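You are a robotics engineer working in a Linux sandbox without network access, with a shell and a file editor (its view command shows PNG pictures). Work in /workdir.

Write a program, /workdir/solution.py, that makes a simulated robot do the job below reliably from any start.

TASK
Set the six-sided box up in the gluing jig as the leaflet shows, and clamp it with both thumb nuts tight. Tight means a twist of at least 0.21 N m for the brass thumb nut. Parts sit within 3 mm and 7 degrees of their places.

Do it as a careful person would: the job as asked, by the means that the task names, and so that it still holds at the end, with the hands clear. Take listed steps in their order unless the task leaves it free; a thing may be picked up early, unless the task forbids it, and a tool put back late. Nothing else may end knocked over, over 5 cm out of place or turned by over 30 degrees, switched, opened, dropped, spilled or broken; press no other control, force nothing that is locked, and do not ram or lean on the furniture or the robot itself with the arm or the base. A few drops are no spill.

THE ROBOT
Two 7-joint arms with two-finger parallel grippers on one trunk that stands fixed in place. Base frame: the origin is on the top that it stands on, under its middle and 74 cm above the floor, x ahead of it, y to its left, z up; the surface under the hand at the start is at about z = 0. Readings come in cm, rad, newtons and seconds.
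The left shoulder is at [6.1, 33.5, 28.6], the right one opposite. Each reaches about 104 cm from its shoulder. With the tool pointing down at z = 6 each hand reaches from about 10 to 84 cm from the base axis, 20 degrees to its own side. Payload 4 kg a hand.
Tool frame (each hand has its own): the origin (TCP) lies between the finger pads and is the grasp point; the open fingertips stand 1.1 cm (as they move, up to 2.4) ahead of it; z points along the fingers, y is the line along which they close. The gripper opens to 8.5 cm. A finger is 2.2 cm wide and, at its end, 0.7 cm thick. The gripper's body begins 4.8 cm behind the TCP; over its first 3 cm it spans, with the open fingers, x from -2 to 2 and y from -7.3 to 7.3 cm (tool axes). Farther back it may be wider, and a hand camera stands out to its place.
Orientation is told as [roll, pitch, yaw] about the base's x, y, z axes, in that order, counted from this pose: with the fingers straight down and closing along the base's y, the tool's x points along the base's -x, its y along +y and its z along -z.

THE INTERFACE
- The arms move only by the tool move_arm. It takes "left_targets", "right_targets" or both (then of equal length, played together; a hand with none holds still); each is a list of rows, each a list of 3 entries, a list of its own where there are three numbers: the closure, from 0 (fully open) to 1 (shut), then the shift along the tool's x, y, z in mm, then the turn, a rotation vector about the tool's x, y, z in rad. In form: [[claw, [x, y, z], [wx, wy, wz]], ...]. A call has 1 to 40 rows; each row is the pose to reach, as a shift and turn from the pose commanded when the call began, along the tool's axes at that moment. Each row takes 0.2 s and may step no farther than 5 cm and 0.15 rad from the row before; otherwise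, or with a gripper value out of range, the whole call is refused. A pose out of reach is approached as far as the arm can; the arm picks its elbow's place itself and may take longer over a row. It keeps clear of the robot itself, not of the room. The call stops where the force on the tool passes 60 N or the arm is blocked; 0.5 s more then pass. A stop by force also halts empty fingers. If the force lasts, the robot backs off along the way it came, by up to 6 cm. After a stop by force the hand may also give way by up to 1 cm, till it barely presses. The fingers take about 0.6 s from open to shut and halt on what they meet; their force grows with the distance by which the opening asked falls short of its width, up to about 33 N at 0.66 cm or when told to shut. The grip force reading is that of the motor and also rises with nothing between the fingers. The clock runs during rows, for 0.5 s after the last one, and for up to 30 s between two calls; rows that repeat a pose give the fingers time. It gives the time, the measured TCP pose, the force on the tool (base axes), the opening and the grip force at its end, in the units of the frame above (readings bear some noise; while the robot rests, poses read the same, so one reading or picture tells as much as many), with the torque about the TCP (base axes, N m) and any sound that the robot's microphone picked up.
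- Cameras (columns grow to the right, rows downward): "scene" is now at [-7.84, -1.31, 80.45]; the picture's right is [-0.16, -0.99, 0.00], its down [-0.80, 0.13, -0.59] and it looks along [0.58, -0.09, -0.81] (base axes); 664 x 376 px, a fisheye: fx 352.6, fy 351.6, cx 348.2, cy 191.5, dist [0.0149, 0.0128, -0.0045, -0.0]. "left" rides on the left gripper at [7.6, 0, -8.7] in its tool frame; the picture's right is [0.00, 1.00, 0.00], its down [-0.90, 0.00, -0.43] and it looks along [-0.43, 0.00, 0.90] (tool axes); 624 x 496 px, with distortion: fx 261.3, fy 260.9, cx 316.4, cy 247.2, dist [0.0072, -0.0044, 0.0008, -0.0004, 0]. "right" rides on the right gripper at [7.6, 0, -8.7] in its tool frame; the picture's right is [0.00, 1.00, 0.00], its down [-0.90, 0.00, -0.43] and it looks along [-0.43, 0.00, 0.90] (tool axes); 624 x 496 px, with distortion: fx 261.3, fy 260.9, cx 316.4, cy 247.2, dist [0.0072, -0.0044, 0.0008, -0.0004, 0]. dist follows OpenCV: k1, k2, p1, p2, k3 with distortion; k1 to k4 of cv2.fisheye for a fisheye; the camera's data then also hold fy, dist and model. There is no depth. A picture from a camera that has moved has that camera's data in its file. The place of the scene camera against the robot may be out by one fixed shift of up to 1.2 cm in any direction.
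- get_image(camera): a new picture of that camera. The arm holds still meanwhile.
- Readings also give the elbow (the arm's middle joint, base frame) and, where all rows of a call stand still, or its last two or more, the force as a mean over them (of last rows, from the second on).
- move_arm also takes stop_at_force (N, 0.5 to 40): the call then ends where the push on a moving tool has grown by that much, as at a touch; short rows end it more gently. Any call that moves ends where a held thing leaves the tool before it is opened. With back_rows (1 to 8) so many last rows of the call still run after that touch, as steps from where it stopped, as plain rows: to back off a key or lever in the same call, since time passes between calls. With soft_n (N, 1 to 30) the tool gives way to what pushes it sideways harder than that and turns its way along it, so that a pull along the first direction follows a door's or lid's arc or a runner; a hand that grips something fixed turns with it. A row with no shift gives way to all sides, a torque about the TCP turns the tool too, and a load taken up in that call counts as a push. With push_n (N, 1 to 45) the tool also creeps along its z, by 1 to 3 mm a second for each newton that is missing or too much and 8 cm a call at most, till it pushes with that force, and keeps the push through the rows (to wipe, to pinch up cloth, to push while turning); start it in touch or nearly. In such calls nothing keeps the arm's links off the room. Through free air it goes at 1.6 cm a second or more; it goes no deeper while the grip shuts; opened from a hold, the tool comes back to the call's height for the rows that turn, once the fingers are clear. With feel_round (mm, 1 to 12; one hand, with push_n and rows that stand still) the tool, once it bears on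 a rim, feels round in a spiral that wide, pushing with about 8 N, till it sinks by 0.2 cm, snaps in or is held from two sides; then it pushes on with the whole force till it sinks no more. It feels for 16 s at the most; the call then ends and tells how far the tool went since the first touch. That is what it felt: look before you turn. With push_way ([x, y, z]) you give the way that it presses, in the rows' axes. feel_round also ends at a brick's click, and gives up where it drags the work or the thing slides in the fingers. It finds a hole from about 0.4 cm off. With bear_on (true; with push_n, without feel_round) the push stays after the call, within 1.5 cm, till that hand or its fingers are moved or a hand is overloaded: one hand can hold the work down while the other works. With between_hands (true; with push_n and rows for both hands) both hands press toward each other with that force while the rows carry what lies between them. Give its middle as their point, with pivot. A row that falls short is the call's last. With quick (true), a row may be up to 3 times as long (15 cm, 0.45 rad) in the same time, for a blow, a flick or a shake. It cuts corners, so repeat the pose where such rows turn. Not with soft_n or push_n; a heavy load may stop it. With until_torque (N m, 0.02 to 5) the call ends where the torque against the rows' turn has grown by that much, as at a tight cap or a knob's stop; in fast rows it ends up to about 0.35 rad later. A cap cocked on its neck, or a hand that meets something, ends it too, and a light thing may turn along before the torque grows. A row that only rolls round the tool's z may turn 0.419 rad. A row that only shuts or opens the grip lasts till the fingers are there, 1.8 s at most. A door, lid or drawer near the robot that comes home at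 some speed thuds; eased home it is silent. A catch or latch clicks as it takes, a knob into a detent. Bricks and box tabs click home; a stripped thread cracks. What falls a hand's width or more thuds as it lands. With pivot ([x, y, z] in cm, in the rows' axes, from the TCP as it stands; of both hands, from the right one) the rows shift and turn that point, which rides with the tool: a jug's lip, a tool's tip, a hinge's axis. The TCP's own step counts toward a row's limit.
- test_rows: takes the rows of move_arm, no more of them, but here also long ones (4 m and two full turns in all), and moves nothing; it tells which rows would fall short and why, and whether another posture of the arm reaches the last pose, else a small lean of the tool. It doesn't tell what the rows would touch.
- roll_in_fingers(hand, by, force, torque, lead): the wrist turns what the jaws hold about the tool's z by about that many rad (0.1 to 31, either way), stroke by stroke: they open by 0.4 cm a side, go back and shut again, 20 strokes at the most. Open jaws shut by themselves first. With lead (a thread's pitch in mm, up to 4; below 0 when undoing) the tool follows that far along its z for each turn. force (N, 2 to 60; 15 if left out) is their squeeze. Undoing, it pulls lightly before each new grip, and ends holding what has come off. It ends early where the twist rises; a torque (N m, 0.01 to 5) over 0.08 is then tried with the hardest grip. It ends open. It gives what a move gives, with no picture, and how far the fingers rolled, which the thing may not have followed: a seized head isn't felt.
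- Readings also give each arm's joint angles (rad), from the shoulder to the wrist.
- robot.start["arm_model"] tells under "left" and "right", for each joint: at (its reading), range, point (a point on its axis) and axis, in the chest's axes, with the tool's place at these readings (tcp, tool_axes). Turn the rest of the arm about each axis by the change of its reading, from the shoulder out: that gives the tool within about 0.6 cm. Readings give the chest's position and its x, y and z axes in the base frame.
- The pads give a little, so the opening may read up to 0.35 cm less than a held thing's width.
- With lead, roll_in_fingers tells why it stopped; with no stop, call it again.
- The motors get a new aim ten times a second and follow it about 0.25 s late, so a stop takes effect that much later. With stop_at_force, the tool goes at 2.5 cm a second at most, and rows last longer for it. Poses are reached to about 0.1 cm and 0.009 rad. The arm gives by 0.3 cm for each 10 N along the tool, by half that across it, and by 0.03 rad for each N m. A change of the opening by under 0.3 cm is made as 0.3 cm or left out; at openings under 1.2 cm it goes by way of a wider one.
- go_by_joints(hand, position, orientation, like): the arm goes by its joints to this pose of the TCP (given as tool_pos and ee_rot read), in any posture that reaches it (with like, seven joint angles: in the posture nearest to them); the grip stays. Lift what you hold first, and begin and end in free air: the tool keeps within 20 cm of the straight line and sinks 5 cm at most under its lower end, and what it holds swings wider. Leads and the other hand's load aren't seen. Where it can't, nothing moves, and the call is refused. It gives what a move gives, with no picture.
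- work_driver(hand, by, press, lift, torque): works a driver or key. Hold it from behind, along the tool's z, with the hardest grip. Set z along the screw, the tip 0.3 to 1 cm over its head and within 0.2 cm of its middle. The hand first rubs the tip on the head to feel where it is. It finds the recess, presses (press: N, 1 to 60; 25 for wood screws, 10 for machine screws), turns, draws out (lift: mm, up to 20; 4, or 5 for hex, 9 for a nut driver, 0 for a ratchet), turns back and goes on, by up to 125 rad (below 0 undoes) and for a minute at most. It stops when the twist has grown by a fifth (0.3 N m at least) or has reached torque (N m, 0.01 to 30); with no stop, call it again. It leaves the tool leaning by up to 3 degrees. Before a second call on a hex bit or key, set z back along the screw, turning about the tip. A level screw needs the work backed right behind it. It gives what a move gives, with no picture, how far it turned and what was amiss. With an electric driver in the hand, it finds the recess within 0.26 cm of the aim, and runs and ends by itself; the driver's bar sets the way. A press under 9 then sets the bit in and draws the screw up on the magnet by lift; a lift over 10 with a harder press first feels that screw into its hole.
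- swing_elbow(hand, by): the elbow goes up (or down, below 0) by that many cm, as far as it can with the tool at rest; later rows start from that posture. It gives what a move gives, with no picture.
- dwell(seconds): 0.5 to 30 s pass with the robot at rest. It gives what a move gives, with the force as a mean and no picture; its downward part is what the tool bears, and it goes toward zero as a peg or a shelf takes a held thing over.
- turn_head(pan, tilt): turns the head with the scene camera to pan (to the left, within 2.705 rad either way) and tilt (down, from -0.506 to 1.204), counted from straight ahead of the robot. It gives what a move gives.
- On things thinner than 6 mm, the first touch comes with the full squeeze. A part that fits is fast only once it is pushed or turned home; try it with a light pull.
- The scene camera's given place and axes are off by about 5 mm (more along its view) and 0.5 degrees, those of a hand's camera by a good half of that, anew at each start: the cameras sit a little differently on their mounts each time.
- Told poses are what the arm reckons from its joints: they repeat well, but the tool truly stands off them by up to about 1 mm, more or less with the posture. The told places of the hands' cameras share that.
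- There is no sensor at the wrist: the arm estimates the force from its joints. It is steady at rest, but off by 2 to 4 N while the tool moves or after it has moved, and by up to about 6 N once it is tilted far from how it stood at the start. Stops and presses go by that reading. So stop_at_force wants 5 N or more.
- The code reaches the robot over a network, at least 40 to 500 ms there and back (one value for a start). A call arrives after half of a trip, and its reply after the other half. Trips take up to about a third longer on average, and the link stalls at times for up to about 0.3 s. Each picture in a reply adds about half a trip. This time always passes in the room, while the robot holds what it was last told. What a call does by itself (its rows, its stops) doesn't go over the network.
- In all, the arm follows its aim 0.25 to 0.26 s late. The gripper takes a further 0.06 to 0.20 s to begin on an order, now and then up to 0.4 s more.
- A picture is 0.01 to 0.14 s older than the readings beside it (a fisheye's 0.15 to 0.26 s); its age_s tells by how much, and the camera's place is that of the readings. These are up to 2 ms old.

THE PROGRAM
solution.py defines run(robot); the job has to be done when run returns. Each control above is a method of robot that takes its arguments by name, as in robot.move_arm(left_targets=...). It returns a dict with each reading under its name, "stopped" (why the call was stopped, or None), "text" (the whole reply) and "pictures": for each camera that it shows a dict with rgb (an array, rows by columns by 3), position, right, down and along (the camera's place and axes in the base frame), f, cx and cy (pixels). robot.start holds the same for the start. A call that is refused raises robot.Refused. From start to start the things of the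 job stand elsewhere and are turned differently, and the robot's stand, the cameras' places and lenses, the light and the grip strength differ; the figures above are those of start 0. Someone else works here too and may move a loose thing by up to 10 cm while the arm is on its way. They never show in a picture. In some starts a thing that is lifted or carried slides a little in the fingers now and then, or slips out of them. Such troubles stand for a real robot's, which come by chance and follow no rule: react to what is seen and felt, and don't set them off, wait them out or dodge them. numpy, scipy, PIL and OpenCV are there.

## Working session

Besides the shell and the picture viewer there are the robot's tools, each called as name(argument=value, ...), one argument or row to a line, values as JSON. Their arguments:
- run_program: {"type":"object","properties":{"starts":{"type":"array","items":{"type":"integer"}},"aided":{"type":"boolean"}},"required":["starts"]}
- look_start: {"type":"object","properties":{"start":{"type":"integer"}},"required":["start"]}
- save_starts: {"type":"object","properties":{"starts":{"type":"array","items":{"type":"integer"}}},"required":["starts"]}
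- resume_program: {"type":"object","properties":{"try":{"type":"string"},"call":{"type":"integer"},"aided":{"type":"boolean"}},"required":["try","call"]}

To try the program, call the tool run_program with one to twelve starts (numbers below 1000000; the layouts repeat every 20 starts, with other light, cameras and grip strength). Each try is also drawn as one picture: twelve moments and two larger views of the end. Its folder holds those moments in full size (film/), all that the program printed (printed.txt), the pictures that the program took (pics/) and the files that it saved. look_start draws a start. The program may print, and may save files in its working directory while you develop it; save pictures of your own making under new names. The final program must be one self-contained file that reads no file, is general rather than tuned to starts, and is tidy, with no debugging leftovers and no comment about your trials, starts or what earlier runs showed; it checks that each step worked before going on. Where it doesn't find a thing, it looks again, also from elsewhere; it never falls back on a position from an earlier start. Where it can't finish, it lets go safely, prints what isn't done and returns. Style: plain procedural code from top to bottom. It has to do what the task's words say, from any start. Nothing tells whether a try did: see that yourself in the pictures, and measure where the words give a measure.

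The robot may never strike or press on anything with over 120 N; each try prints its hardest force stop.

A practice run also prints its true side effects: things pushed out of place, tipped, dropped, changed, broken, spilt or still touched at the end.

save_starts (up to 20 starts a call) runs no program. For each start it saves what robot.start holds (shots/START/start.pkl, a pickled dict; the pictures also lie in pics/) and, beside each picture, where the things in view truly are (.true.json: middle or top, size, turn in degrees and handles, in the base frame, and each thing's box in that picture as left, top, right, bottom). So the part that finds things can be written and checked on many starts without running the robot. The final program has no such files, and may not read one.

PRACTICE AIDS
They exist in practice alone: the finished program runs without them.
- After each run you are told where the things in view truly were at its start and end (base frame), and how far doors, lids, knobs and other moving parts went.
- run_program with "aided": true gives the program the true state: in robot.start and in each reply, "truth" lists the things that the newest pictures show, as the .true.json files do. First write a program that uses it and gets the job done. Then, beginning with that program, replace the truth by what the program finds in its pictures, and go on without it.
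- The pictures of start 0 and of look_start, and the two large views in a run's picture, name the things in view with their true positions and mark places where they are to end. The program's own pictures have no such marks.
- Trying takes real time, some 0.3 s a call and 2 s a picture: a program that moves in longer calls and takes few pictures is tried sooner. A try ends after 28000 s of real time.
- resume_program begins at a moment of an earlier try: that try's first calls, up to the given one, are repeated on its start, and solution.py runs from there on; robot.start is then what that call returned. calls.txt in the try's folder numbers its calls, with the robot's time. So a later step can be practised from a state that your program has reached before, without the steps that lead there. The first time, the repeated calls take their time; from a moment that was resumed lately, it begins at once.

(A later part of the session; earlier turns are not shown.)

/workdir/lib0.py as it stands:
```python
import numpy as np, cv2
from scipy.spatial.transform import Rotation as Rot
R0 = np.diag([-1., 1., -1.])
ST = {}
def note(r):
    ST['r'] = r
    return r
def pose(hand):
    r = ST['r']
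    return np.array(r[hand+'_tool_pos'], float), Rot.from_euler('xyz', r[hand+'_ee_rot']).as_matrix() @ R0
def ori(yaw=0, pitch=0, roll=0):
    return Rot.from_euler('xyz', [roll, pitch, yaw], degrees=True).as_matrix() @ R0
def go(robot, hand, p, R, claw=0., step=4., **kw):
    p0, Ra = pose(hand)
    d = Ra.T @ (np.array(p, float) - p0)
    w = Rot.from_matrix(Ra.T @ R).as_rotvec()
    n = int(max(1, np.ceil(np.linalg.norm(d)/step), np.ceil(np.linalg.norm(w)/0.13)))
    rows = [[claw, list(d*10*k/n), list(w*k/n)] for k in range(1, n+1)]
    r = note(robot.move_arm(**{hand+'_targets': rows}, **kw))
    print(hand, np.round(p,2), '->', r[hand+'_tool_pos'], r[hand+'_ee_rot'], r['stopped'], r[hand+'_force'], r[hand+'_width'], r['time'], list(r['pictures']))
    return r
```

run_program(
  starts=[0],
  aided=true,
)

```text
start 0: the program ran to its end; ended at 23 s after 20 calls; force stops 0; side effects: none; picture: runs/002_start0/film.png
truly, at the start (base frame, cm): small wall board middle [31.0, 13.5, 2.9], turned -90.0 degrees; small wall board middle [34.6, 13.5, 2.9], turned -90.0 degrees; small wall board middle [38.2, 13.5, 2.9], turned -90.0 degrees; small wall board middle [41.8, 13.5, 2.9], turned -90.0 degrees; small wall board middle [45.4, 13.5, 2.9], turned -90.0 degrees; small wall board middle [49.0, 13.5, 2.9], turned -90.0 degrees; red corner block middle [19.4, -4.8, 2.8], turned -33.0 degrees; red corner block middle [37.1, -46.7, 2.8], turned 114.0 degrees; red corner block middle [29.2, -27.5, 2.8], turned 129.0 degrees; red corner block middle [25.4, -1.6, 2.8], turned -174.0 degrees; red corner block middle [25.5, -44.2, 2.8], turned 141.0 degrees; red corner block middle [23.4, -19.6, 2.8], turned -117.0 degrees; six-sided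 bottom board middle [33.0, 27.5, 5.9], turned -180.0 degrees; pressing pad middle [49.7, 29.4, 1.5], turned 166.0 degrees; green clamp bar middle [56.5, -42.5, 0.7], turned -54.0 degrees; brass thumb nut middle [40.6, -30.7, 0.9], turned 72.0 degrees
truly, at the end (base frame, cm): small wall board middle [31.0, 13.5, 2.9], turned -90.0 degrees; small wall board middle [34.6, 13.5, 2.9], turned -90.0 degrees; small wall board middle [38.2, 13.5, 2.9], turned -90.0 degrees; small wall board middle [41.8, 13.5, 2.9], turned -90.0 degrees; small wall board middle [45.4, 13.5, 2.9], turned -90.0 degrees; small wall board middle [49.0, 13.5, 2.9], turned -90.0 degrees; red corner block middle [19.4, -4.8, 2.8], turned -33.0 degrees; red corner block middle [37.1, -46.7, 2.8], turned 114.0 degrees; red corner block middle [29.2, -27.5, 2.8], turned 129.0 degrees; red corner block middle [25.4, -1.6, 2.8], turned -174.0 degrees; red corner block middle [25.5, -44.2, 2.8], turned 141.0 degrees; red corner block middle [23.4, -19.6, 2.8], turned -117.0 degrees; six-sided bottom board middle [33.0, 27.5, 5.9], turned -180.0 degrees; pressing pad middle [49.7, 29.4, 1.5], turned 166.0 degrees; green clamp bar middle [56.5, -42.5, 0.7], turned -54.0 degrees; brass thumb nut middle [40.6, -30.7, 0.9], turned 72.0 degrees
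left [35 35 38] -> [34.98, 34.98, 38.0] [0.0, -0.002, 0.002] None [1.9, 1.9, 1.4] 8.51 3.6 []
right [42 -9 25] -> [41.91, -8.91, 24.91] [0.004, -0.781, 0.002] None [1.3, -0.5, -1.1] 8.51 6.0 []
time: 6.0
left_tool_pos: [34.98, 34.99, 38.01]
left_ee_rot: [0.0, -0.002, 0.003]
left_force: [2.1, 2.0, 1.2]
left_ft_torque: [-0.32, 0.28, -0.02]
left_width: 8.51
left_finger_force: 0.1
left_joint angles: [1.025, -0.15, 0.949, 1.702, 0.122, 1.525, 3.053]
left_elbow: [3.72, 38.41, 70.29]
right_tool_pos: [41.91, -8.91, 24.91]
right_ee_rot: [0.004, -0.781, 0.002]
right_force: [1.3, -0.5, -1.1]
right_ft_torque: [0.14, -0.08, 0.0]
right_width: 8.51
right_finger_force: 0.1
right_joint angles: [0.881, 0.166, -0.175, 2.239, 1.257, 0.726, 1.107]
right_elbow: [10.8, -28.1, 70.12]
right joints allow a turn about the tool's z of: [4.189, -1.92]
chest position: [-0.02, -0.02, 28.59]
chest axes: [[1.0, 0.0, 0.0], [0.0, 1.0, 0.0], [0.0, 0.0, 1.0]]
head pan, tilt: [-0.159, 0.937]
dict_keys(['stopped', 'text', 'time', 'left_tool_pos', 'left_ee_rot', 'left_force', 'left_ft_torque', 'left_width', 'left_finger_force', 'left_joint angles', 'left_elbow', 'right_tool_pos', 'right_ee_rot', 'right_force', 'right_ft_torque', 'right_width', 'right_finger_force', 'right_joint angles', 'right_elbow', "right joints allow a turn about the tool's z of", 'chest position', 'chest axes', 'head pan, tilt', 'truth', 'pictures'])
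right [56  2 24] -> [56.1, 1.83, 24.09] [-0.003, -1.311, -0.004] None [2.4, -0.8, -1.9] 8.51 8.2 []
right [56 -9 24] -> [56.03, -8.92, 24.02] [0.0, -1.311, 0.005] None [1.9, 0.1, -2.1] 8.51 10.4 []
right [ 56 -20  24] -> [56.01, -19.95, 24.11] [-0.003, -1.309, 0.0] None [0.2, -0.7, -1.8] 8.51 12.2 []
right [ 52 -20  15] -> [55.33, -20.01, 22.51] [-0.005, -1.29, 0.005] None [1.1, -1.6, -0.4] 8.51 14.5 []
right [52 -9 15] -> [52.05, -9.1, 15.04] [-0.012, -1.225, 0.01] None [1.0, -0.3, -4.0] 8.51 17.0 []
right [52  2 15] -> [52.01, 2.07, 15.0] [0.012, -1.218, -0.014] None [0.9, -0.8, -3.0] 8.51 18.6 []
right [42 -9 25] -> [42.0, -9.06, 25.02] [0.002, -0.009, -0.001] None [0.8, -0.1, -2.0] 8.51 21.5 []
taken
dict_keys(['stopped', 'text', 'taken', 'truth', 'pictures'])
right [42 -9 14] -> [41.99, -9.01, 13.97] [-0.005, 0.003, 0.005] None [2.0, 1.5, 0.0] 8.51 23.0 []
```

```bash
cd /workdir; ls -R runs/002_start0; cat runs/002_start0/calls.txt | cut -c1-200
```

```text
runs/002_start0:
calls.txt
film
film.png
pics
printed.txt
solution.py

runs/002_start0/film:
00_0s.png
01_0s.png
02_6s.png
03_6s.png
04_6s.png
05_6s.png
06_12s.png
07_12s.png
08_19s.png
09_19s.png
10_23s.png
11_23s.png

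runs/002_start0/pics:
000_left.json
000_left.png
000_right.json
000_right.png
000_scene.json
000_scene.png
004_right.json
004_right.png
005_scene.json
005_scene.png
007_right.json
007_right.png
009_right.json
009_right.png
012_right.json
012_right.png
014_right.json
014_right.png
016_right.json
016_right.png
019_right.json
019_right.png
021_right.json
021_right.png
023_right.json
023_right.png
1 3.6 s move_arm
2 6.0 s move_arm
3 6.2 s get_image
4 6.4 s get_image
5 8.2 s move_arm
6 8.3 s get_image
7 10.4 s move_arm
8 10.6 s get_image
9 12.2 s move_arm
10 12.3 s get_image
11 14.5 s move_arm
12 14.7 s get_image
13 17.0 s move_arm
14 17.1 s get_image
15 18.6 s move_arm
16 18.8 s get_image
17 21.5 s move_arm
18 21.7 s get_image
19 23.0 s move_arm
20 23.2 s get_image
```

View /workdir/runs/002_start0/film.png

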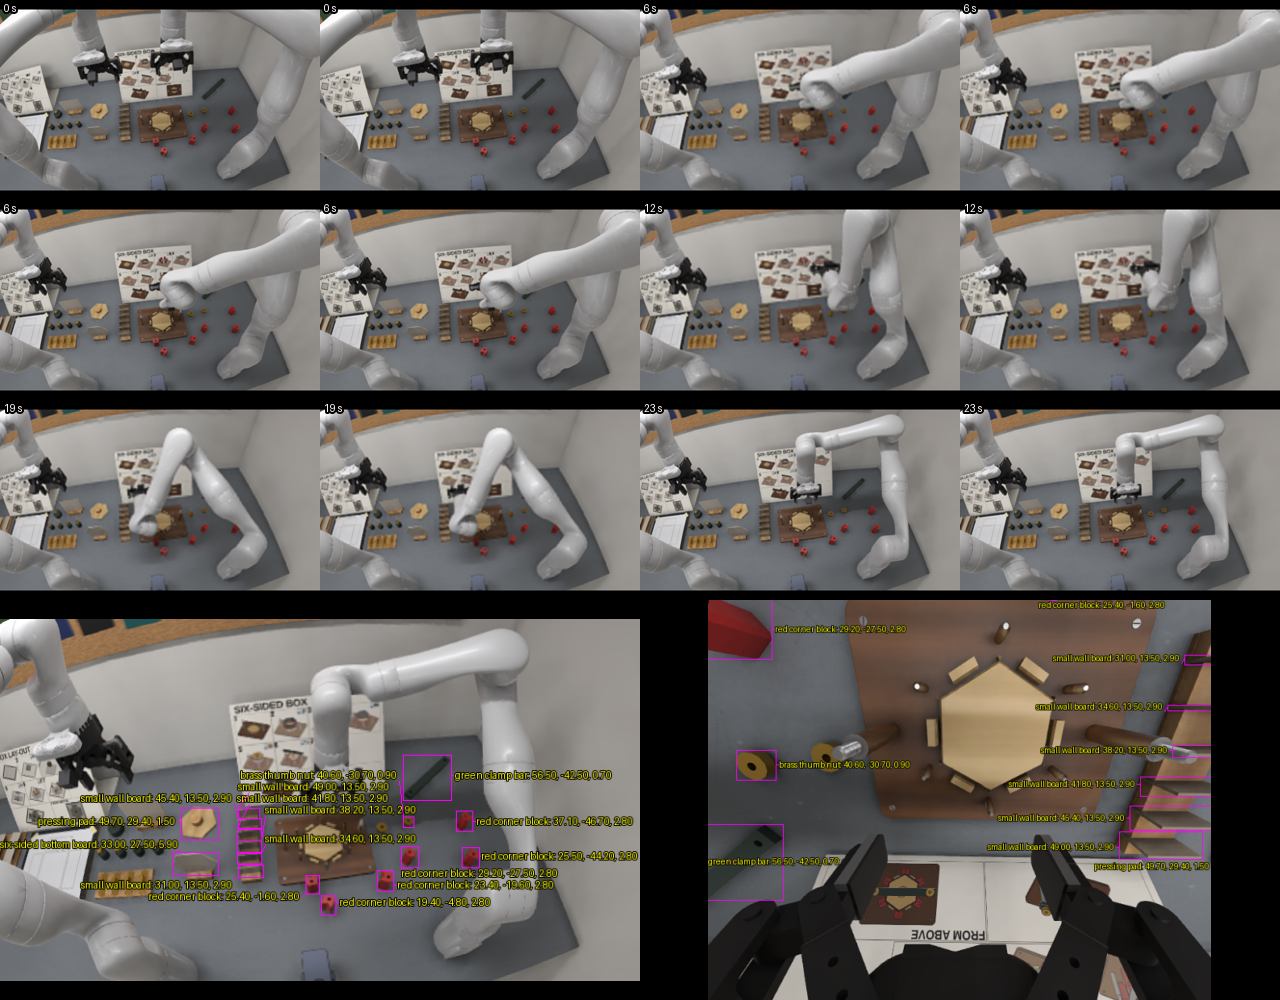

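```bash
cd /workdir; python3 -c "
import cv2,numpy as np
P='runs/002_start0/pics/'
ims=[cv2.rotate(cv2.imread(P+f'{n:03d}_right.png'),cv2.ROTATE_180) for n in (7,9,12,16)]
cv2.imwrite('v/a.png',np.vstack([np.hstack(ims[:2]),np.hstack(ims[2:])]))
im=cv2.rotate(cv2.imread(P+'004_right.png'),cv2.ROTATE_180)
cv2.imwrite('v/b.png',cv2.resize(im,None,fx=2,fy=2,interpolation=cv2.INTER_CUBIC))
"
```

```text
(no output)
```

View /workdir/v/a.png

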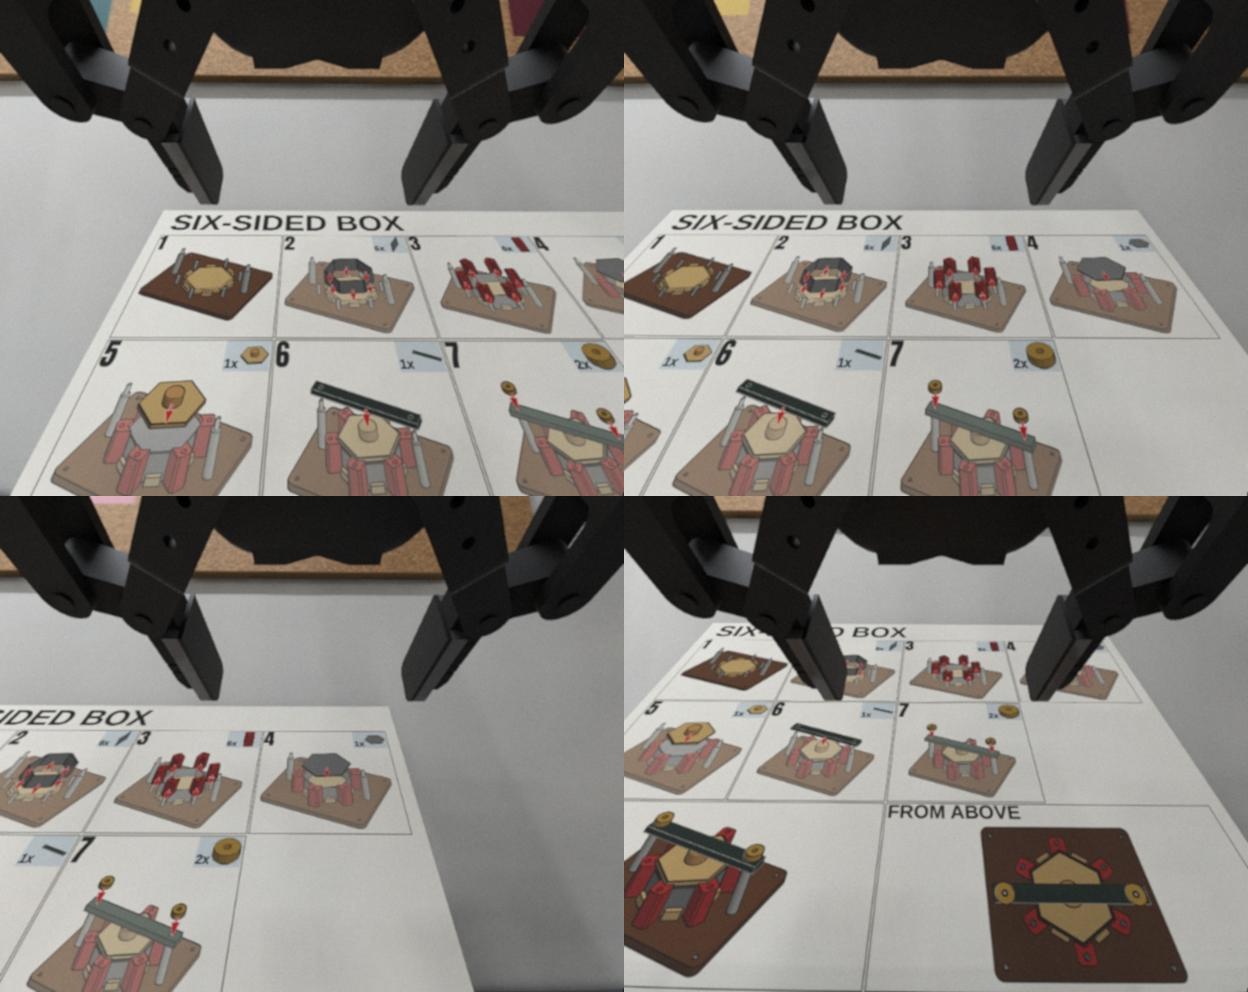

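```bash
cd /workdir; python3 -c "
import cv2,numpy as np
P='runs/002_start0/pics/'
im=cv2.imread(P+'023_right.png')[:330]
cv2.imwrite('v/a.png',cv2.resize(im,None,fx=2.2,fy=2.2,interpolation=cv2.INTER_CUBIC))
im=cv2.rotate(cv2.imread(P+'016_right.png'),cv2.ROTATE_180)[280:]
cv2.imwrite('v/b.png',cv2.resize(im,None,fx=2.5,fy=2.5,interpolation=cv2.INTER_CUBIC))
"
```

```text
(no output)
```

View /workdir/v/a.png

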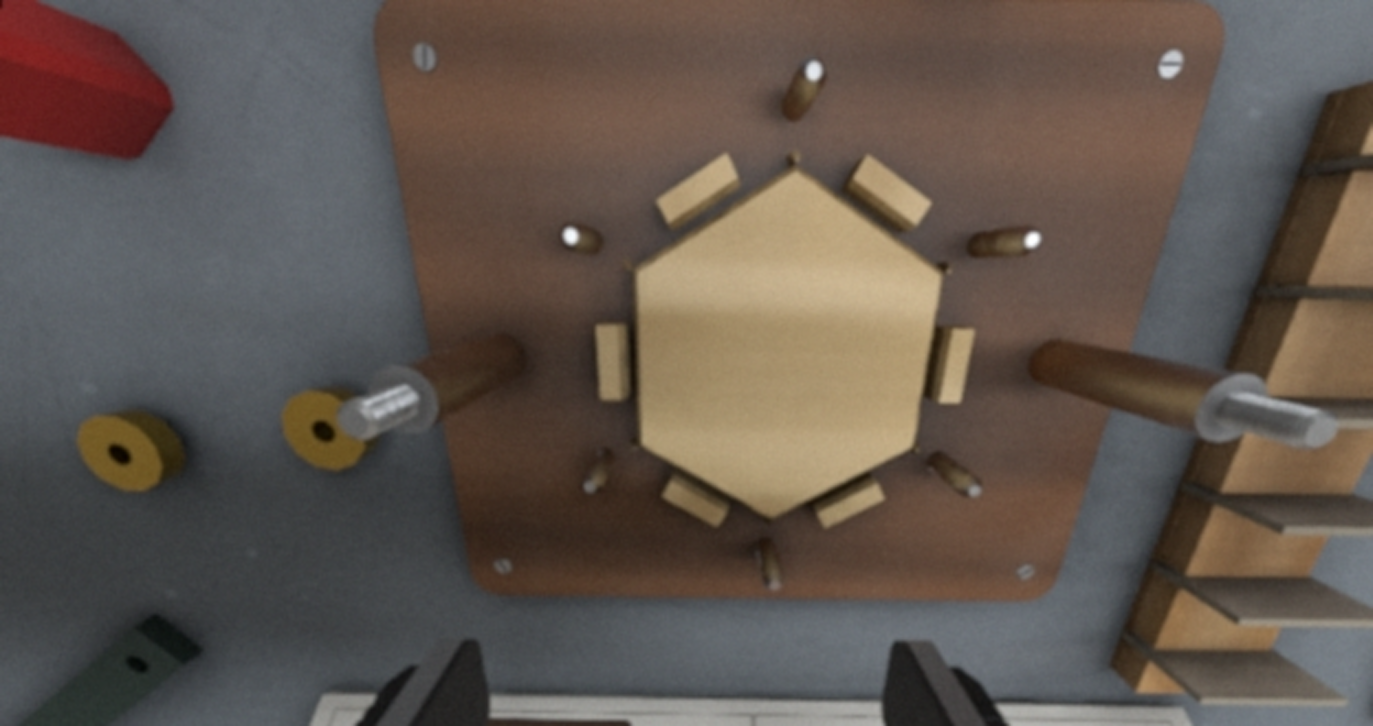

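View /workdir/v/b.png

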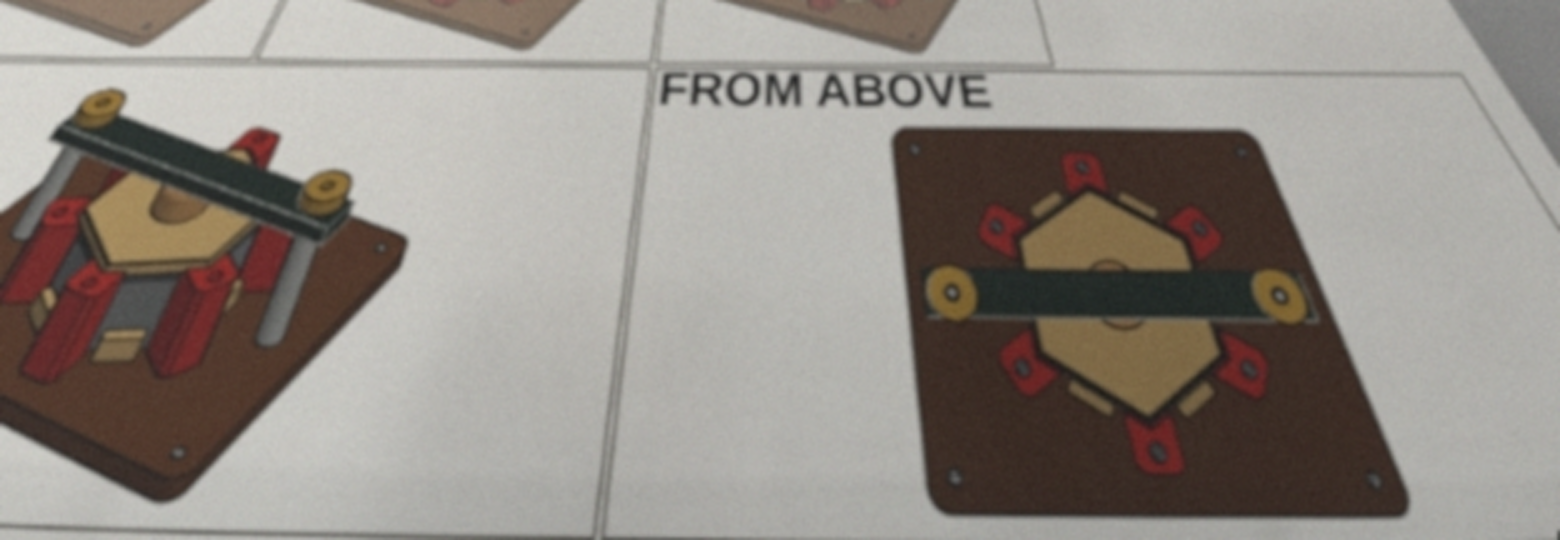

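```bash
cd /workdir; cat >> lib0.py <<'E'
CAMP = np.array([7.6, 0, -8.7]); CAMZ = np.array([-0.4313, 0, 0.9023])
def view(robot, hand, target, dist, yaw, elev, claw=0.):
    """camera looks at target from dist; elev = angle of view from the vertical"""
    R = ori(yaw=yaw, pitch=25.55-elev)
    p = np.array(target, float) - R @ (CAMP + CAMZ*dist)
    go(robot, hand, p, R, claw)
    return robot.get_image(camera=hand)
E
cat lib0.py > solution.py; cat >> solution.py <<'E'
def run(robot):
    note(robot.start)
    go(robot,'left',[35,40,38],ori())
    J=[39.5,-5.5,2]
    for yaw,elev,d in [(0,25,24),(0,0,22),(60,25,24),(120,25,24),(175,25,24),(90,45,26),(30,50,26),(-30,45,26),(-60,25,24),(0,55,26)]:
        view(robot,'right',J,d,yaw,elev)
    go(robot,'right',[35,-25,25],ori())
    B=[29.2,-27.5,4]
    for yaw,elev,d in [(0,0,14),(39,30,16),(129,30,16),(129,0,14),(-51,30,16),(-51,55,17)]:
        view(robot,'right',B,d,yaw,elev)
    go(robot,'right',[40,-30,20],ori())
    for yaw,elev,d in [(0,10,15),(90,40,16)]:
        view(robot,'right',[40.6,-30.7,1],d,yaw,elev)
    for yaw,elev,d in [(36,20,20),(-30,30,20)]:
        view(robot,'right',[56.5,-42.5,1],d,yaw,elev)
    go(robot,'right',[35,-30,30],ori())
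    for T,yaw,elev,d in [([40,13.5,3],0,20,22),([40,13.5,3],-90,30,20),([33,13.5,3],-30,45,20),([33,27.5,6],0,45,22),([33,27.5,6],-60,30,24),([49.7,29.4,2],-30,20,22),([49.7,29.4,2],-60,40,22)]:
        view(robot,'left',T,d,yaw,elev)
    go(robot,'left',[30,25,30],ori())
    for c in (0,0.3,0.6,0.8,1.0):
        r=go(robot,'left',[30,25,30],ori(),c)
        r=note(robot.dwell(seconds=1)); print(c,r['left_width'])
        robot.get_image(camera='left')
E
```

```text
(no output)
```

run_program(
  starts=[0],
)

```text
start 0: the program ran to its end; ended at 96 s after 74 calls; force stops 0; side effects: none; picture: runs/003_start0/film.png
truly, at the start (base frame, cm): small wall board middle [31.0, 13.5, 2.9], turned -90.0 degrees; small wall board middle [34.6, 13.5, 2.9], turned -90.0 degrees; small wall board middle [38.2, 13.5, 2.9], turned -90.0 degrees; small wall board middle [41.8, 13.5, 2.9], turned -90.0 degrees; small wall board middle [45.4, 13.5, 2.9], turned -90.0 degrees; small wall board middle [49.0, 13.5, 2.9], turned -90.0 degrees; red corner block middle [19.4, -4.8, 2.8], turned -33.0 degrees; red corner block middle [37.1, -46.7, 2.8], turned 114.0 degrees; red corner block middle [29.2, -27.5, 2.8], turned 129.0 degrees; red corner block middle [25.4, -1.6, 2.8], turned -174.0 degrees; red corner block middle [25.5, -44.2, 2.8], turned 141.0 degrees; red corner block middle [23.4, -19.6, 2.8], turned -117.0 degrees; six-sided bottom board middle [33.0, 27.5, 5.9], turned -180.0 degrees; pressing pad middle [49.7, 29.4, 1.5], turned 166.0 degrees; green clamp bar middle [56.5, -42.5, 0.7], turned -54.0 degrees; brass thumb nut middle [40.6, -30.7, 0.9], turned 72.0 degrees
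truly, at the end (base frame, cm): small wall board middle [31.0, 13.5, 2.9], turned -90.0 degrees; small wall board middle [34.6, 13.5, 2.9], turned -90.0 degrees; small wall board middle [38.2, 13.5, 2.9], turned -90.0 degrees; small wall board middle [41.8, 13.5, 2.9], turned -90.0 degrees; small wall board middle [45.4, 13.5, 2.9], turned -90.0 degrees; small wall board middle [49.0, 13.5, 2.9], turned -90.0 degrees; red corner block middle [19.4, -4.8, 2.8], turned -33.0 degrees; red corner block middle [37.1, -46.7, 2.8], turned 114.0 degrees; red corner block middle [29.2, -27.5, 2.8], turned 129.0 degrees; red corner block middle [25.4, -1.6, 2.8], turned -174.0 degrees; red corner block middle [25.5, -44.2, 2.8], turned 141.0 degrees; red corner block middle [23.4, -19.6, 2.8], turned -117.0 degrees; six-sided bottom board middle [33.0, 27.5, 5.9], turned -180.0 degrees; pressing pad middle [49.7, 29.4, 1.5], turned 166.0 degrees; green clamp bar middle [56.5, -42.5, 0.7], turned -54.0 degrees; brass thumb nut middle [40.6, -30.7, 0.9], turned 72.0 degrees
, -0.7] 8.51 34.8 []
right [ 27.25 -25.09   6.87] -> [27.34, -24.96, 6.89] [0.0, 0.447, 2.25] None [0.4, 2.5, -1.6] 8.51 37.5 []
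right [ 29.36 -27.7    9.77] -> [29.29, -27.86, 9.77] [0.002, -0.082, -0.885] None [-0.5, 0.8, -0.8] 8.51 43.4 []
right [ 27.29 -25.14   9.91] -> [27.23, -25.13, 9.93] [-0.002, -0.51, -0.893] None [0.9, 2.6, -0.3] 8.51 45.1 []
right [ 40 -30  20] -> [40.05, -30.01, 19.96] [0.003, -0.001, 0.007] None [-0.3, 2.3, -2.2] 8.51 48.1 []
right [ 42.99 -30.7    5.35] -> [42.95, -30.67, 5.27] [-0.002, 0.27, -0.002] None [-0.6, -1.2, -1.3] 8.51 49.7 []
right [ 40.6  -31.45   6.73] -> [41.46, -29.85, 6.42] [0.094, -0.085, 1.054] stopped in row 11 (right hand): the arm was blocked (forearm on something outside); the commanded pose is now the measured one [2.4, 0.5, -3.0] 8.51 53.4 []
right [ 56.41 -42.57  10.4 ] -> [56.4, -42.58, 10.43] [0.005, 0.099, 0.627] None [0.9, 1.0, -1.8] 8.51 55.5 []
right [ 54.99 -41.63  10.24] -> [54.95, -41.61, 10.16] [-0.003, -0.082, -0.524] None [1.8, 0.3, -2.7] 8.51 58.2 []
right [ 35 -30  30] -> [34.91, -30.16, 29.99] [0.004, -0.007, 0.002] None [1.0, 0.4, -0.5] 8.51 60.6 []
left [39.2  13.5  14.28] -> [39.23, 13.53, 14.32] [0.0, 0.099, -0.001] None [0.4, 0.8, -0.9] 8.51 63.9 []
left [40.   15.25 12.24] -> [39.97, 15.16, 12.25] [0.003, -0.077, -1.572] None [1.6, 0.8, -0.3] 8.51 68.2 []
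left [29.47 15.54 11.47] -> [31.31, 15.5, 11.61] [0.019, -0.296, -0.71] None [0.8, 1.2, 1.5] 8.51 71.0 []
left [27.51 27.5  15.89] -> [31.33, 15.6, 11.62] [0.02, -0.297, -0.702] None [2.5, 1.8, 3.4] 8.51 72.1 []
left [31.13 30.75 18.7 ] -> [31.02, 30.68, 18.75] [-0.005, -0.084, -1.047] None [1.9, -0.5, -0.3] 8.51 74.0 []
left [49.01 29.8  13.28] -> [49.12, 29.97, 13.23] [0.007, 0.112, -0.522] None [1.3, 0.7, 0.1] 8.51 75.9 []
left [47.39 33.39 12.33] -> [47.4, 33.39, 12.43] [0.005, -0.263, -1.046] None [0.7, 1.3, -0.5] 8.51 77.8 []
left [30 25 30] -> [29.92, 24.92, 29.93] [0.003, -0.003, 0.0] None [4.2, 0.3, 0.2] 8.51 80.5 []
left [30 25 30] -> [30.05, 25.0, 30.01] [0.0, 0.0, -0.004] None [1.5, -2.2, 0.1] 8.51 81.3 []
0 8.51
left [30 25 30] -> [29.96, 25.01, 30.01] [0.0, 0.0, -0.004] None [1.6, -2.3, -0.8] 5.92 84.5 []
0.3 5.92
left [30 25 30] -> [30.03, 25.02, 30.0] [0.0, 0.0, 0.005] None [1.5, -1.8, 0.4] 3.44 87.8 []
0.6 3.44
left [30 25 30] -> [30.04, 25.02, 30.0] [0.0, 0.0, 0.005] None [1.5, -1.9, 0.2] 1.73 91.0 []
0.8 1.73
left [30 25 30] -> [29.95, 24.99, 29.98] [0.0, 0.0, -0.003] None [2.8, -1.0, 1.4] 0.0 94.3 []
1.0 0.0
```

```bash
cd /workdir; cat runs/003_start0/printed.txt | cut -c1-160 | head -18; ls runs/003_start0/pics/*.png | xargs -n1 basename | tr '\n' ' '; cat > mont.py <<'E'
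import cv2,sys,numpy as np,glob
def mont(files,out,cols=2,crop=None,scale=1):
    ims=[]
    for f in files:
        im=cv2.imread(f) if isinstance(f,str) else f
        if crop: im=im[crop[1]:crop[3],crop[0]:crop[2]]
        im=cv2.resize(im,None,fx=scale,fy=scale,interpolation=cv2.INTER_CUBIC if scale>1 else cv2.INTER_AREA)
        if isinstance(f,str): cv2.putText(im,f.split('/')[-1][:-4],(4,14),0,0.5,(0,255,255),1)
        ims.append(im)
    h=max(i.shape[0] for i in ims); w=max(i.shape[1] for i in ims)
    ims=[np.pad(i,((0,h-i.shape[0]),(0,w-i.shape[1]),(0,0))) for i in ims]
    while len(ims)%cols: ims.append(ims[0]*0)
    cv2.imwrite(out,np.vstack([np.hstack(ims[i:i+cols]) for i in range(0,len(ims),cols)]))
if __name__=='__main__':
    run=sys.argv[1]; nums=sys.argv[2].split(',')
    files=[glob.glob(f'runs/{run}*/pics/{int(n):03d}_*.png')[0] for n in nums]
    cols=int(sys.argv[3]) if len(sys.argv)>3 else 2
    scale=float(sys.argv[4]) if len(sys.argv)>4 else 1
    crop=[int(x) for x in sys.argv[5].split(',')] if len(sys.argv)>5 else None
    mont(files,'v/a.png',cols,crop,scale)
E
```

```text
left [35 40 38] -> [34.99, 39.98, 37.98] [-0.004, 0.0, 0.002] None [1.2, 2.0, 2.0] 8.51 3.4 []
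right [36.87 -5.5  14.98] -> [36.81, -5.48, 14.98] [-0.001, 0.009, 0.0] None [0.6, 1.9, 0.7] 8.51 5.4 []
right [42.61 -5.5  12.87] -> [42.65, -5.51, 12.87] [0.005, 0.45, 0.005] None [-1.0, 0.1, -0.9] 8.51 7.1 []
right [38.19 -7.77 14.98] -> [38.17, -7.74, 14.99] [-0.004, 0.014, 1.042] None [1.4, 2.2, -0.9] 8.51 9.8 []
right [40.81 -7.77 14.98] -> [39.97, -7.7, 14.98] [-0.007, 0.007, 1.787] None [-0.3, 0.9, -1.1] 8.51 12.4 []
right [42.12 -5.73 14.98] -> [39.83, -7.69, 14.96] [-0.007, 0.009, 1.789] None [-0.4, 0.4, -0.9] 8.51 13.5 []
right [ 39.5  -13.82  14.71] -> [39.47, -13.85, 14.7] [-0.003, -0.339, 1.571] None [0.9, 0.1, -1.8] 8.51 15.2 []
right [ 31.36 -10.2   13.94] -> [31.42, -10.23, 14.04] [0.0, -0.427, 0.522] None [1.7, -0.8, -1.6] 8.51 17.9 []
right [32.29 -1.34 14.71] -> [32.17, -1.36, 14.68] [-0.005, -0.335, -0.52] None [-0.3, 1.0, -2.1] 8.51 20.6 []
right [38.19 -3.23 14.98] -> [38.27, -3.21, 14.97] [0.0, 0.012, -1.044] None [1.6, 2.0, -0.1] 8.51 22.5 []
right [29.1  -5.5  13.08] -> [29.05, -5.48, 13.04] [-0.003, -0.522, 0.007] None [1.7, -0.8, -1.3] 8.51 25.1 []
right [ 35 -25  25] -> [34.94, -25.06, 24.86] [0.011, -0.002, -0.005] None [0.1, 2.2, -2.6] 8.51 27.4 []
right [ 32.31 -27.5    6.87] -> [32.15, -27.64, 6.92] [-0.009, 0.454, -0.005] None [1.3, 1.4, -2.3] 8.51 29.2 []
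right [ 29.4  -27.34   9.77] -> [29.48, -27.37, 9.8] [-0.01, -0.078, 0.684] None [0.8, 1.4, -1.7] 8.51 31.5 []
right [ 29.04 -27.3    9.77] -> [28.89, -27.18, 9.84] [0.0, -0.082, 1.993] None [-0.5, 0.4, -0.7] 8.51 34.8 []
right [ 27.25 -25.09   6.87] -> [27.34, -24.96, 6.89] [0.0, 0.447, 2.25] None [0.4, 2.5, -1.6] 8.51 37.5 []
right [ 29.36 -27.7    9.77] -> [29.29, -27.86, 9.77] [0.002, -0.082, -0.885] None [-0.5, 0.8, -0.8] 8.51 43.4 []
right [ 27.29 -25.14   9.91] -> [27.23, -25.13, 9.93] [-0.002, -0.51, -0.893] None [0.9, 2.6, -0.3] 8.51 45.1 []
000_left.png 000_right.png 000_scene.png 004_right.png 006_right.png 008_right.png 011_right.png 013_right.png 015_right.png 018_right.png 020_right.png 022_right.png 025_right.png 028_right.png 031_right.png 033_right.png 036_right.png 039_right.png 041_right.png 045_right.png 047_right.png 050_right.png 052_right.png 056_left.png 059_left.png 061_left.png 063_left.png 066_left.png 068_left.png 070_left.png 075_left.png 079_left.png 082_left.png 086_left.png 089_left.png 
```

View /workdir/runs/003_start0/film.png

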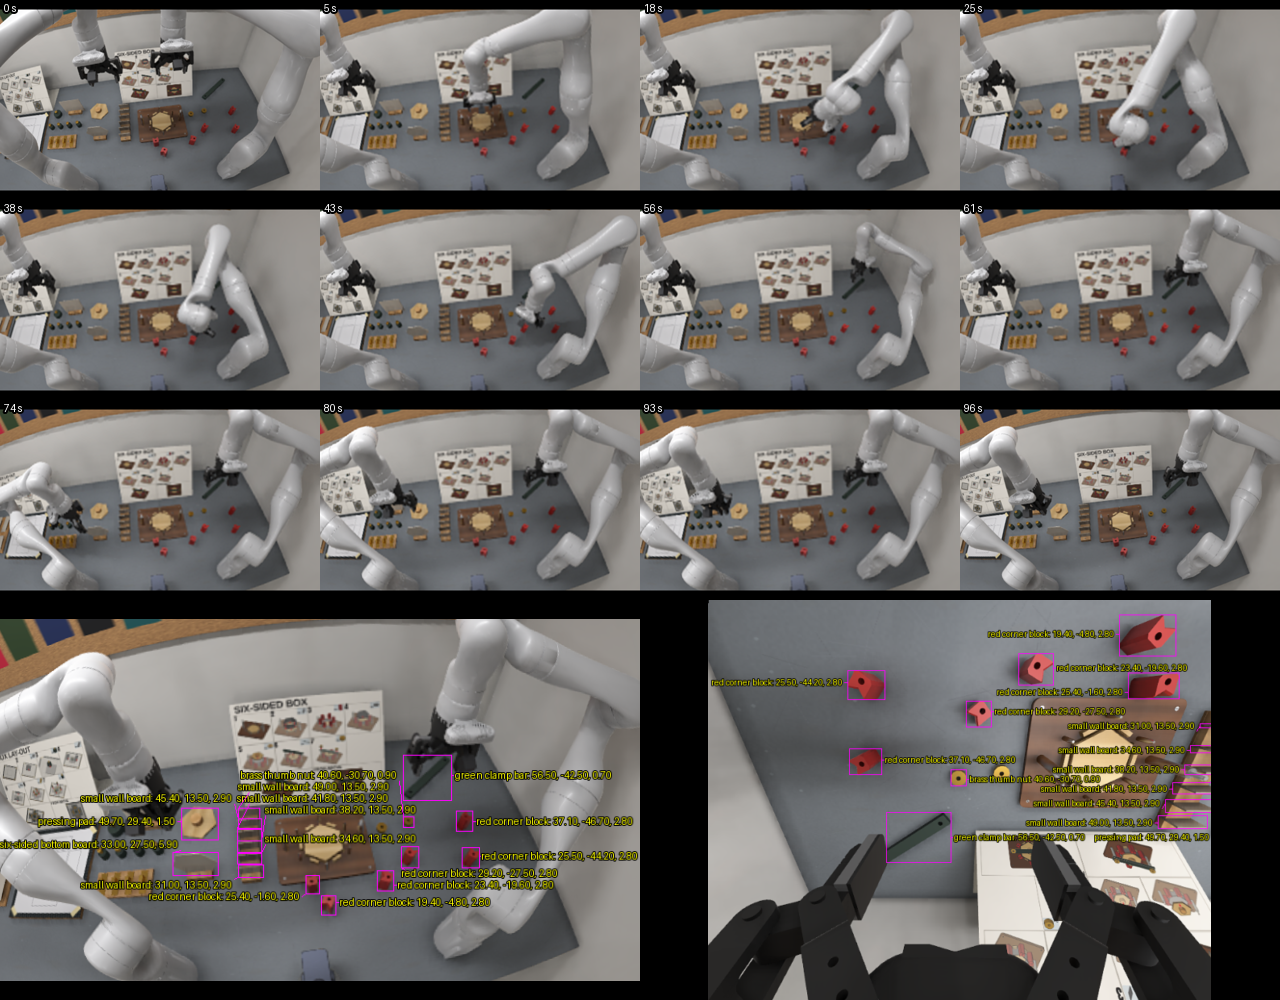

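```bash
cd /workdir; python3 mont.py 003 6,15,18,25 2 1.2 40,40,600,420
```

```text
(no output)
```

View /workdir/v/a.png

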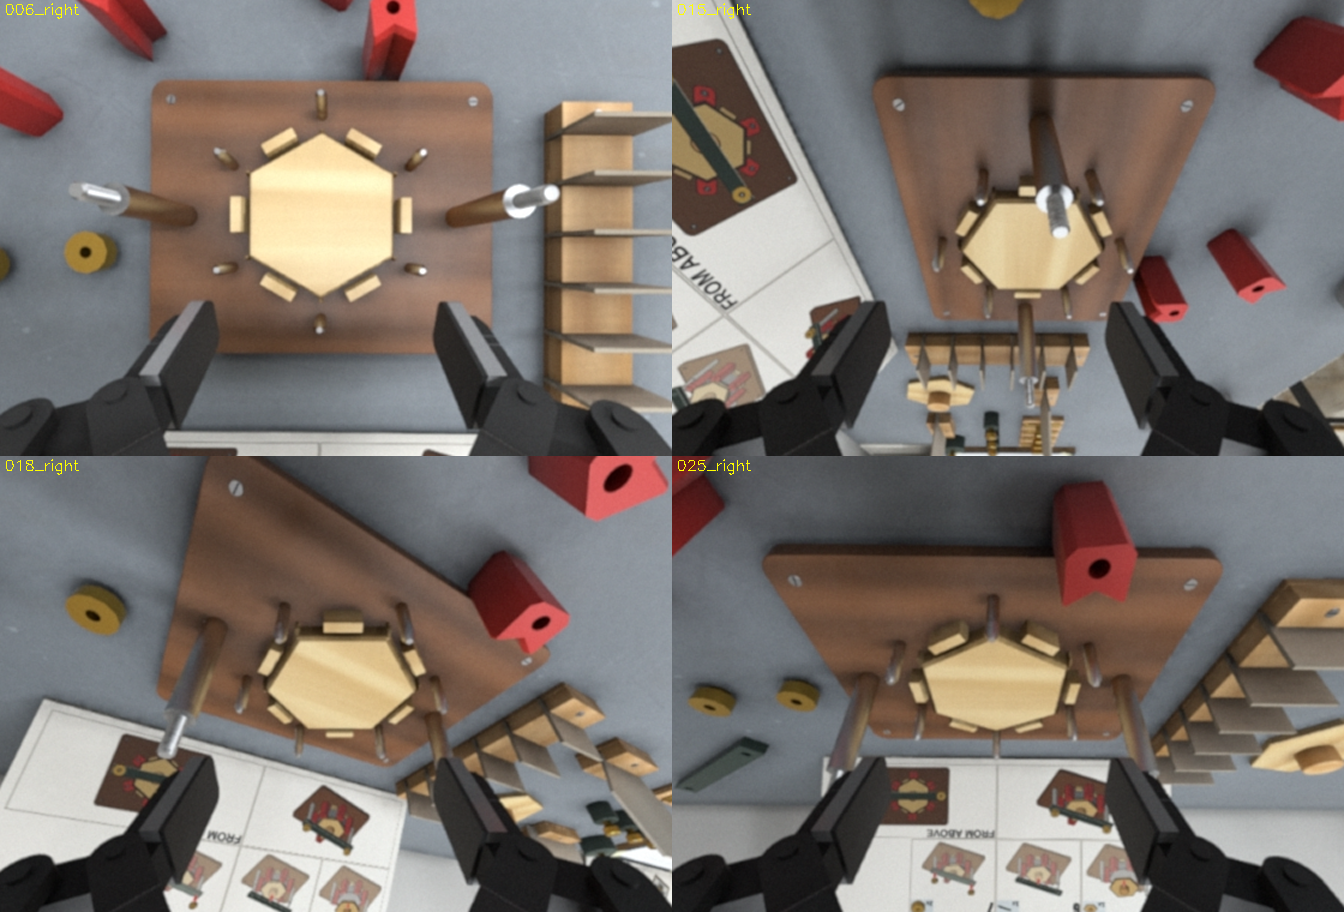

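```bash
cd /workdir; python3 mont.py 003 31,33,39,45,47,50 3 2 205,135,430,340; cp v/a.png v/b.png; python3 mont.py 003 56,59,61,68,70,75 3 1 100,20,540,400
```

```text
(no output)
```

View /workdir/v/b.png

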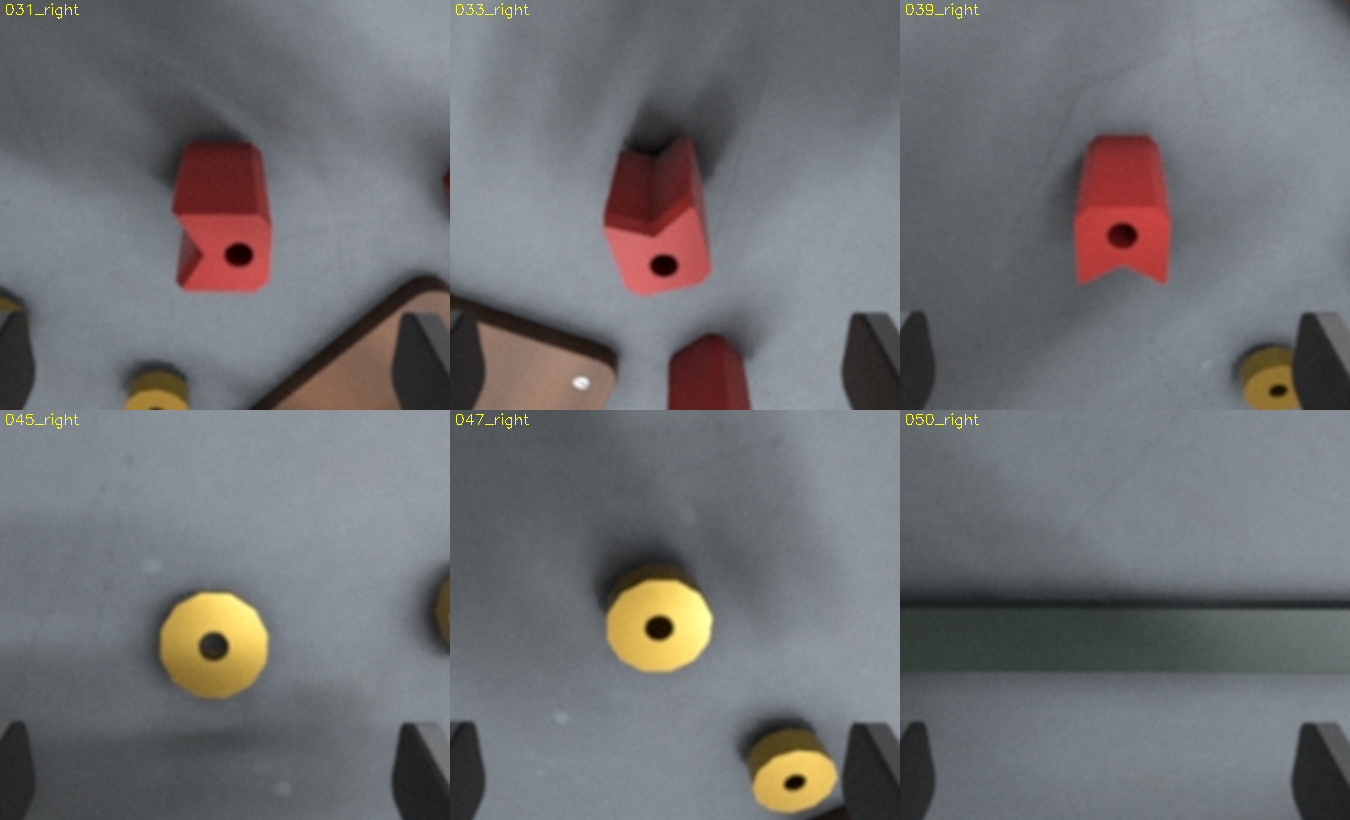

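View /workdir/v/a.png

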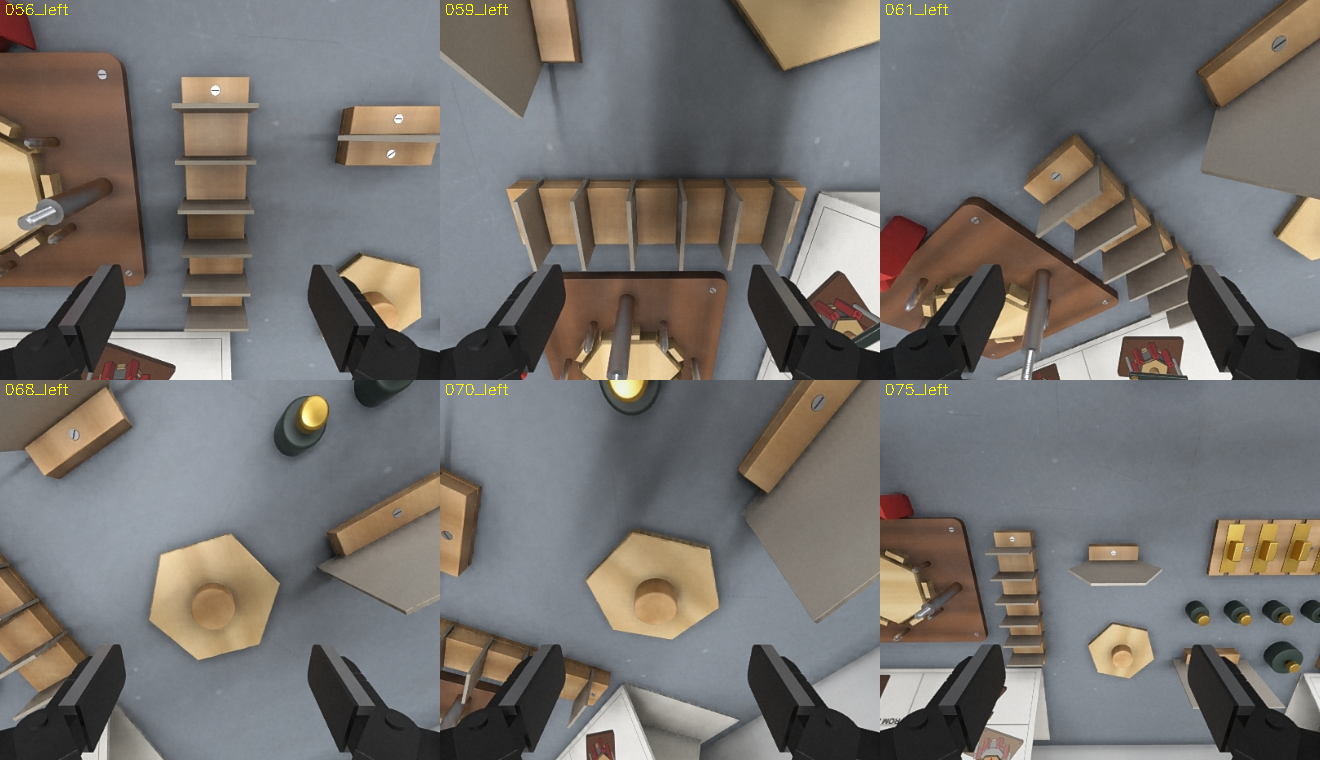

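```bash
cd /workdir; python3 mont.py 003 6,18,25,15 2 3.2 205,130,415,300
```

```text
(no output)
```

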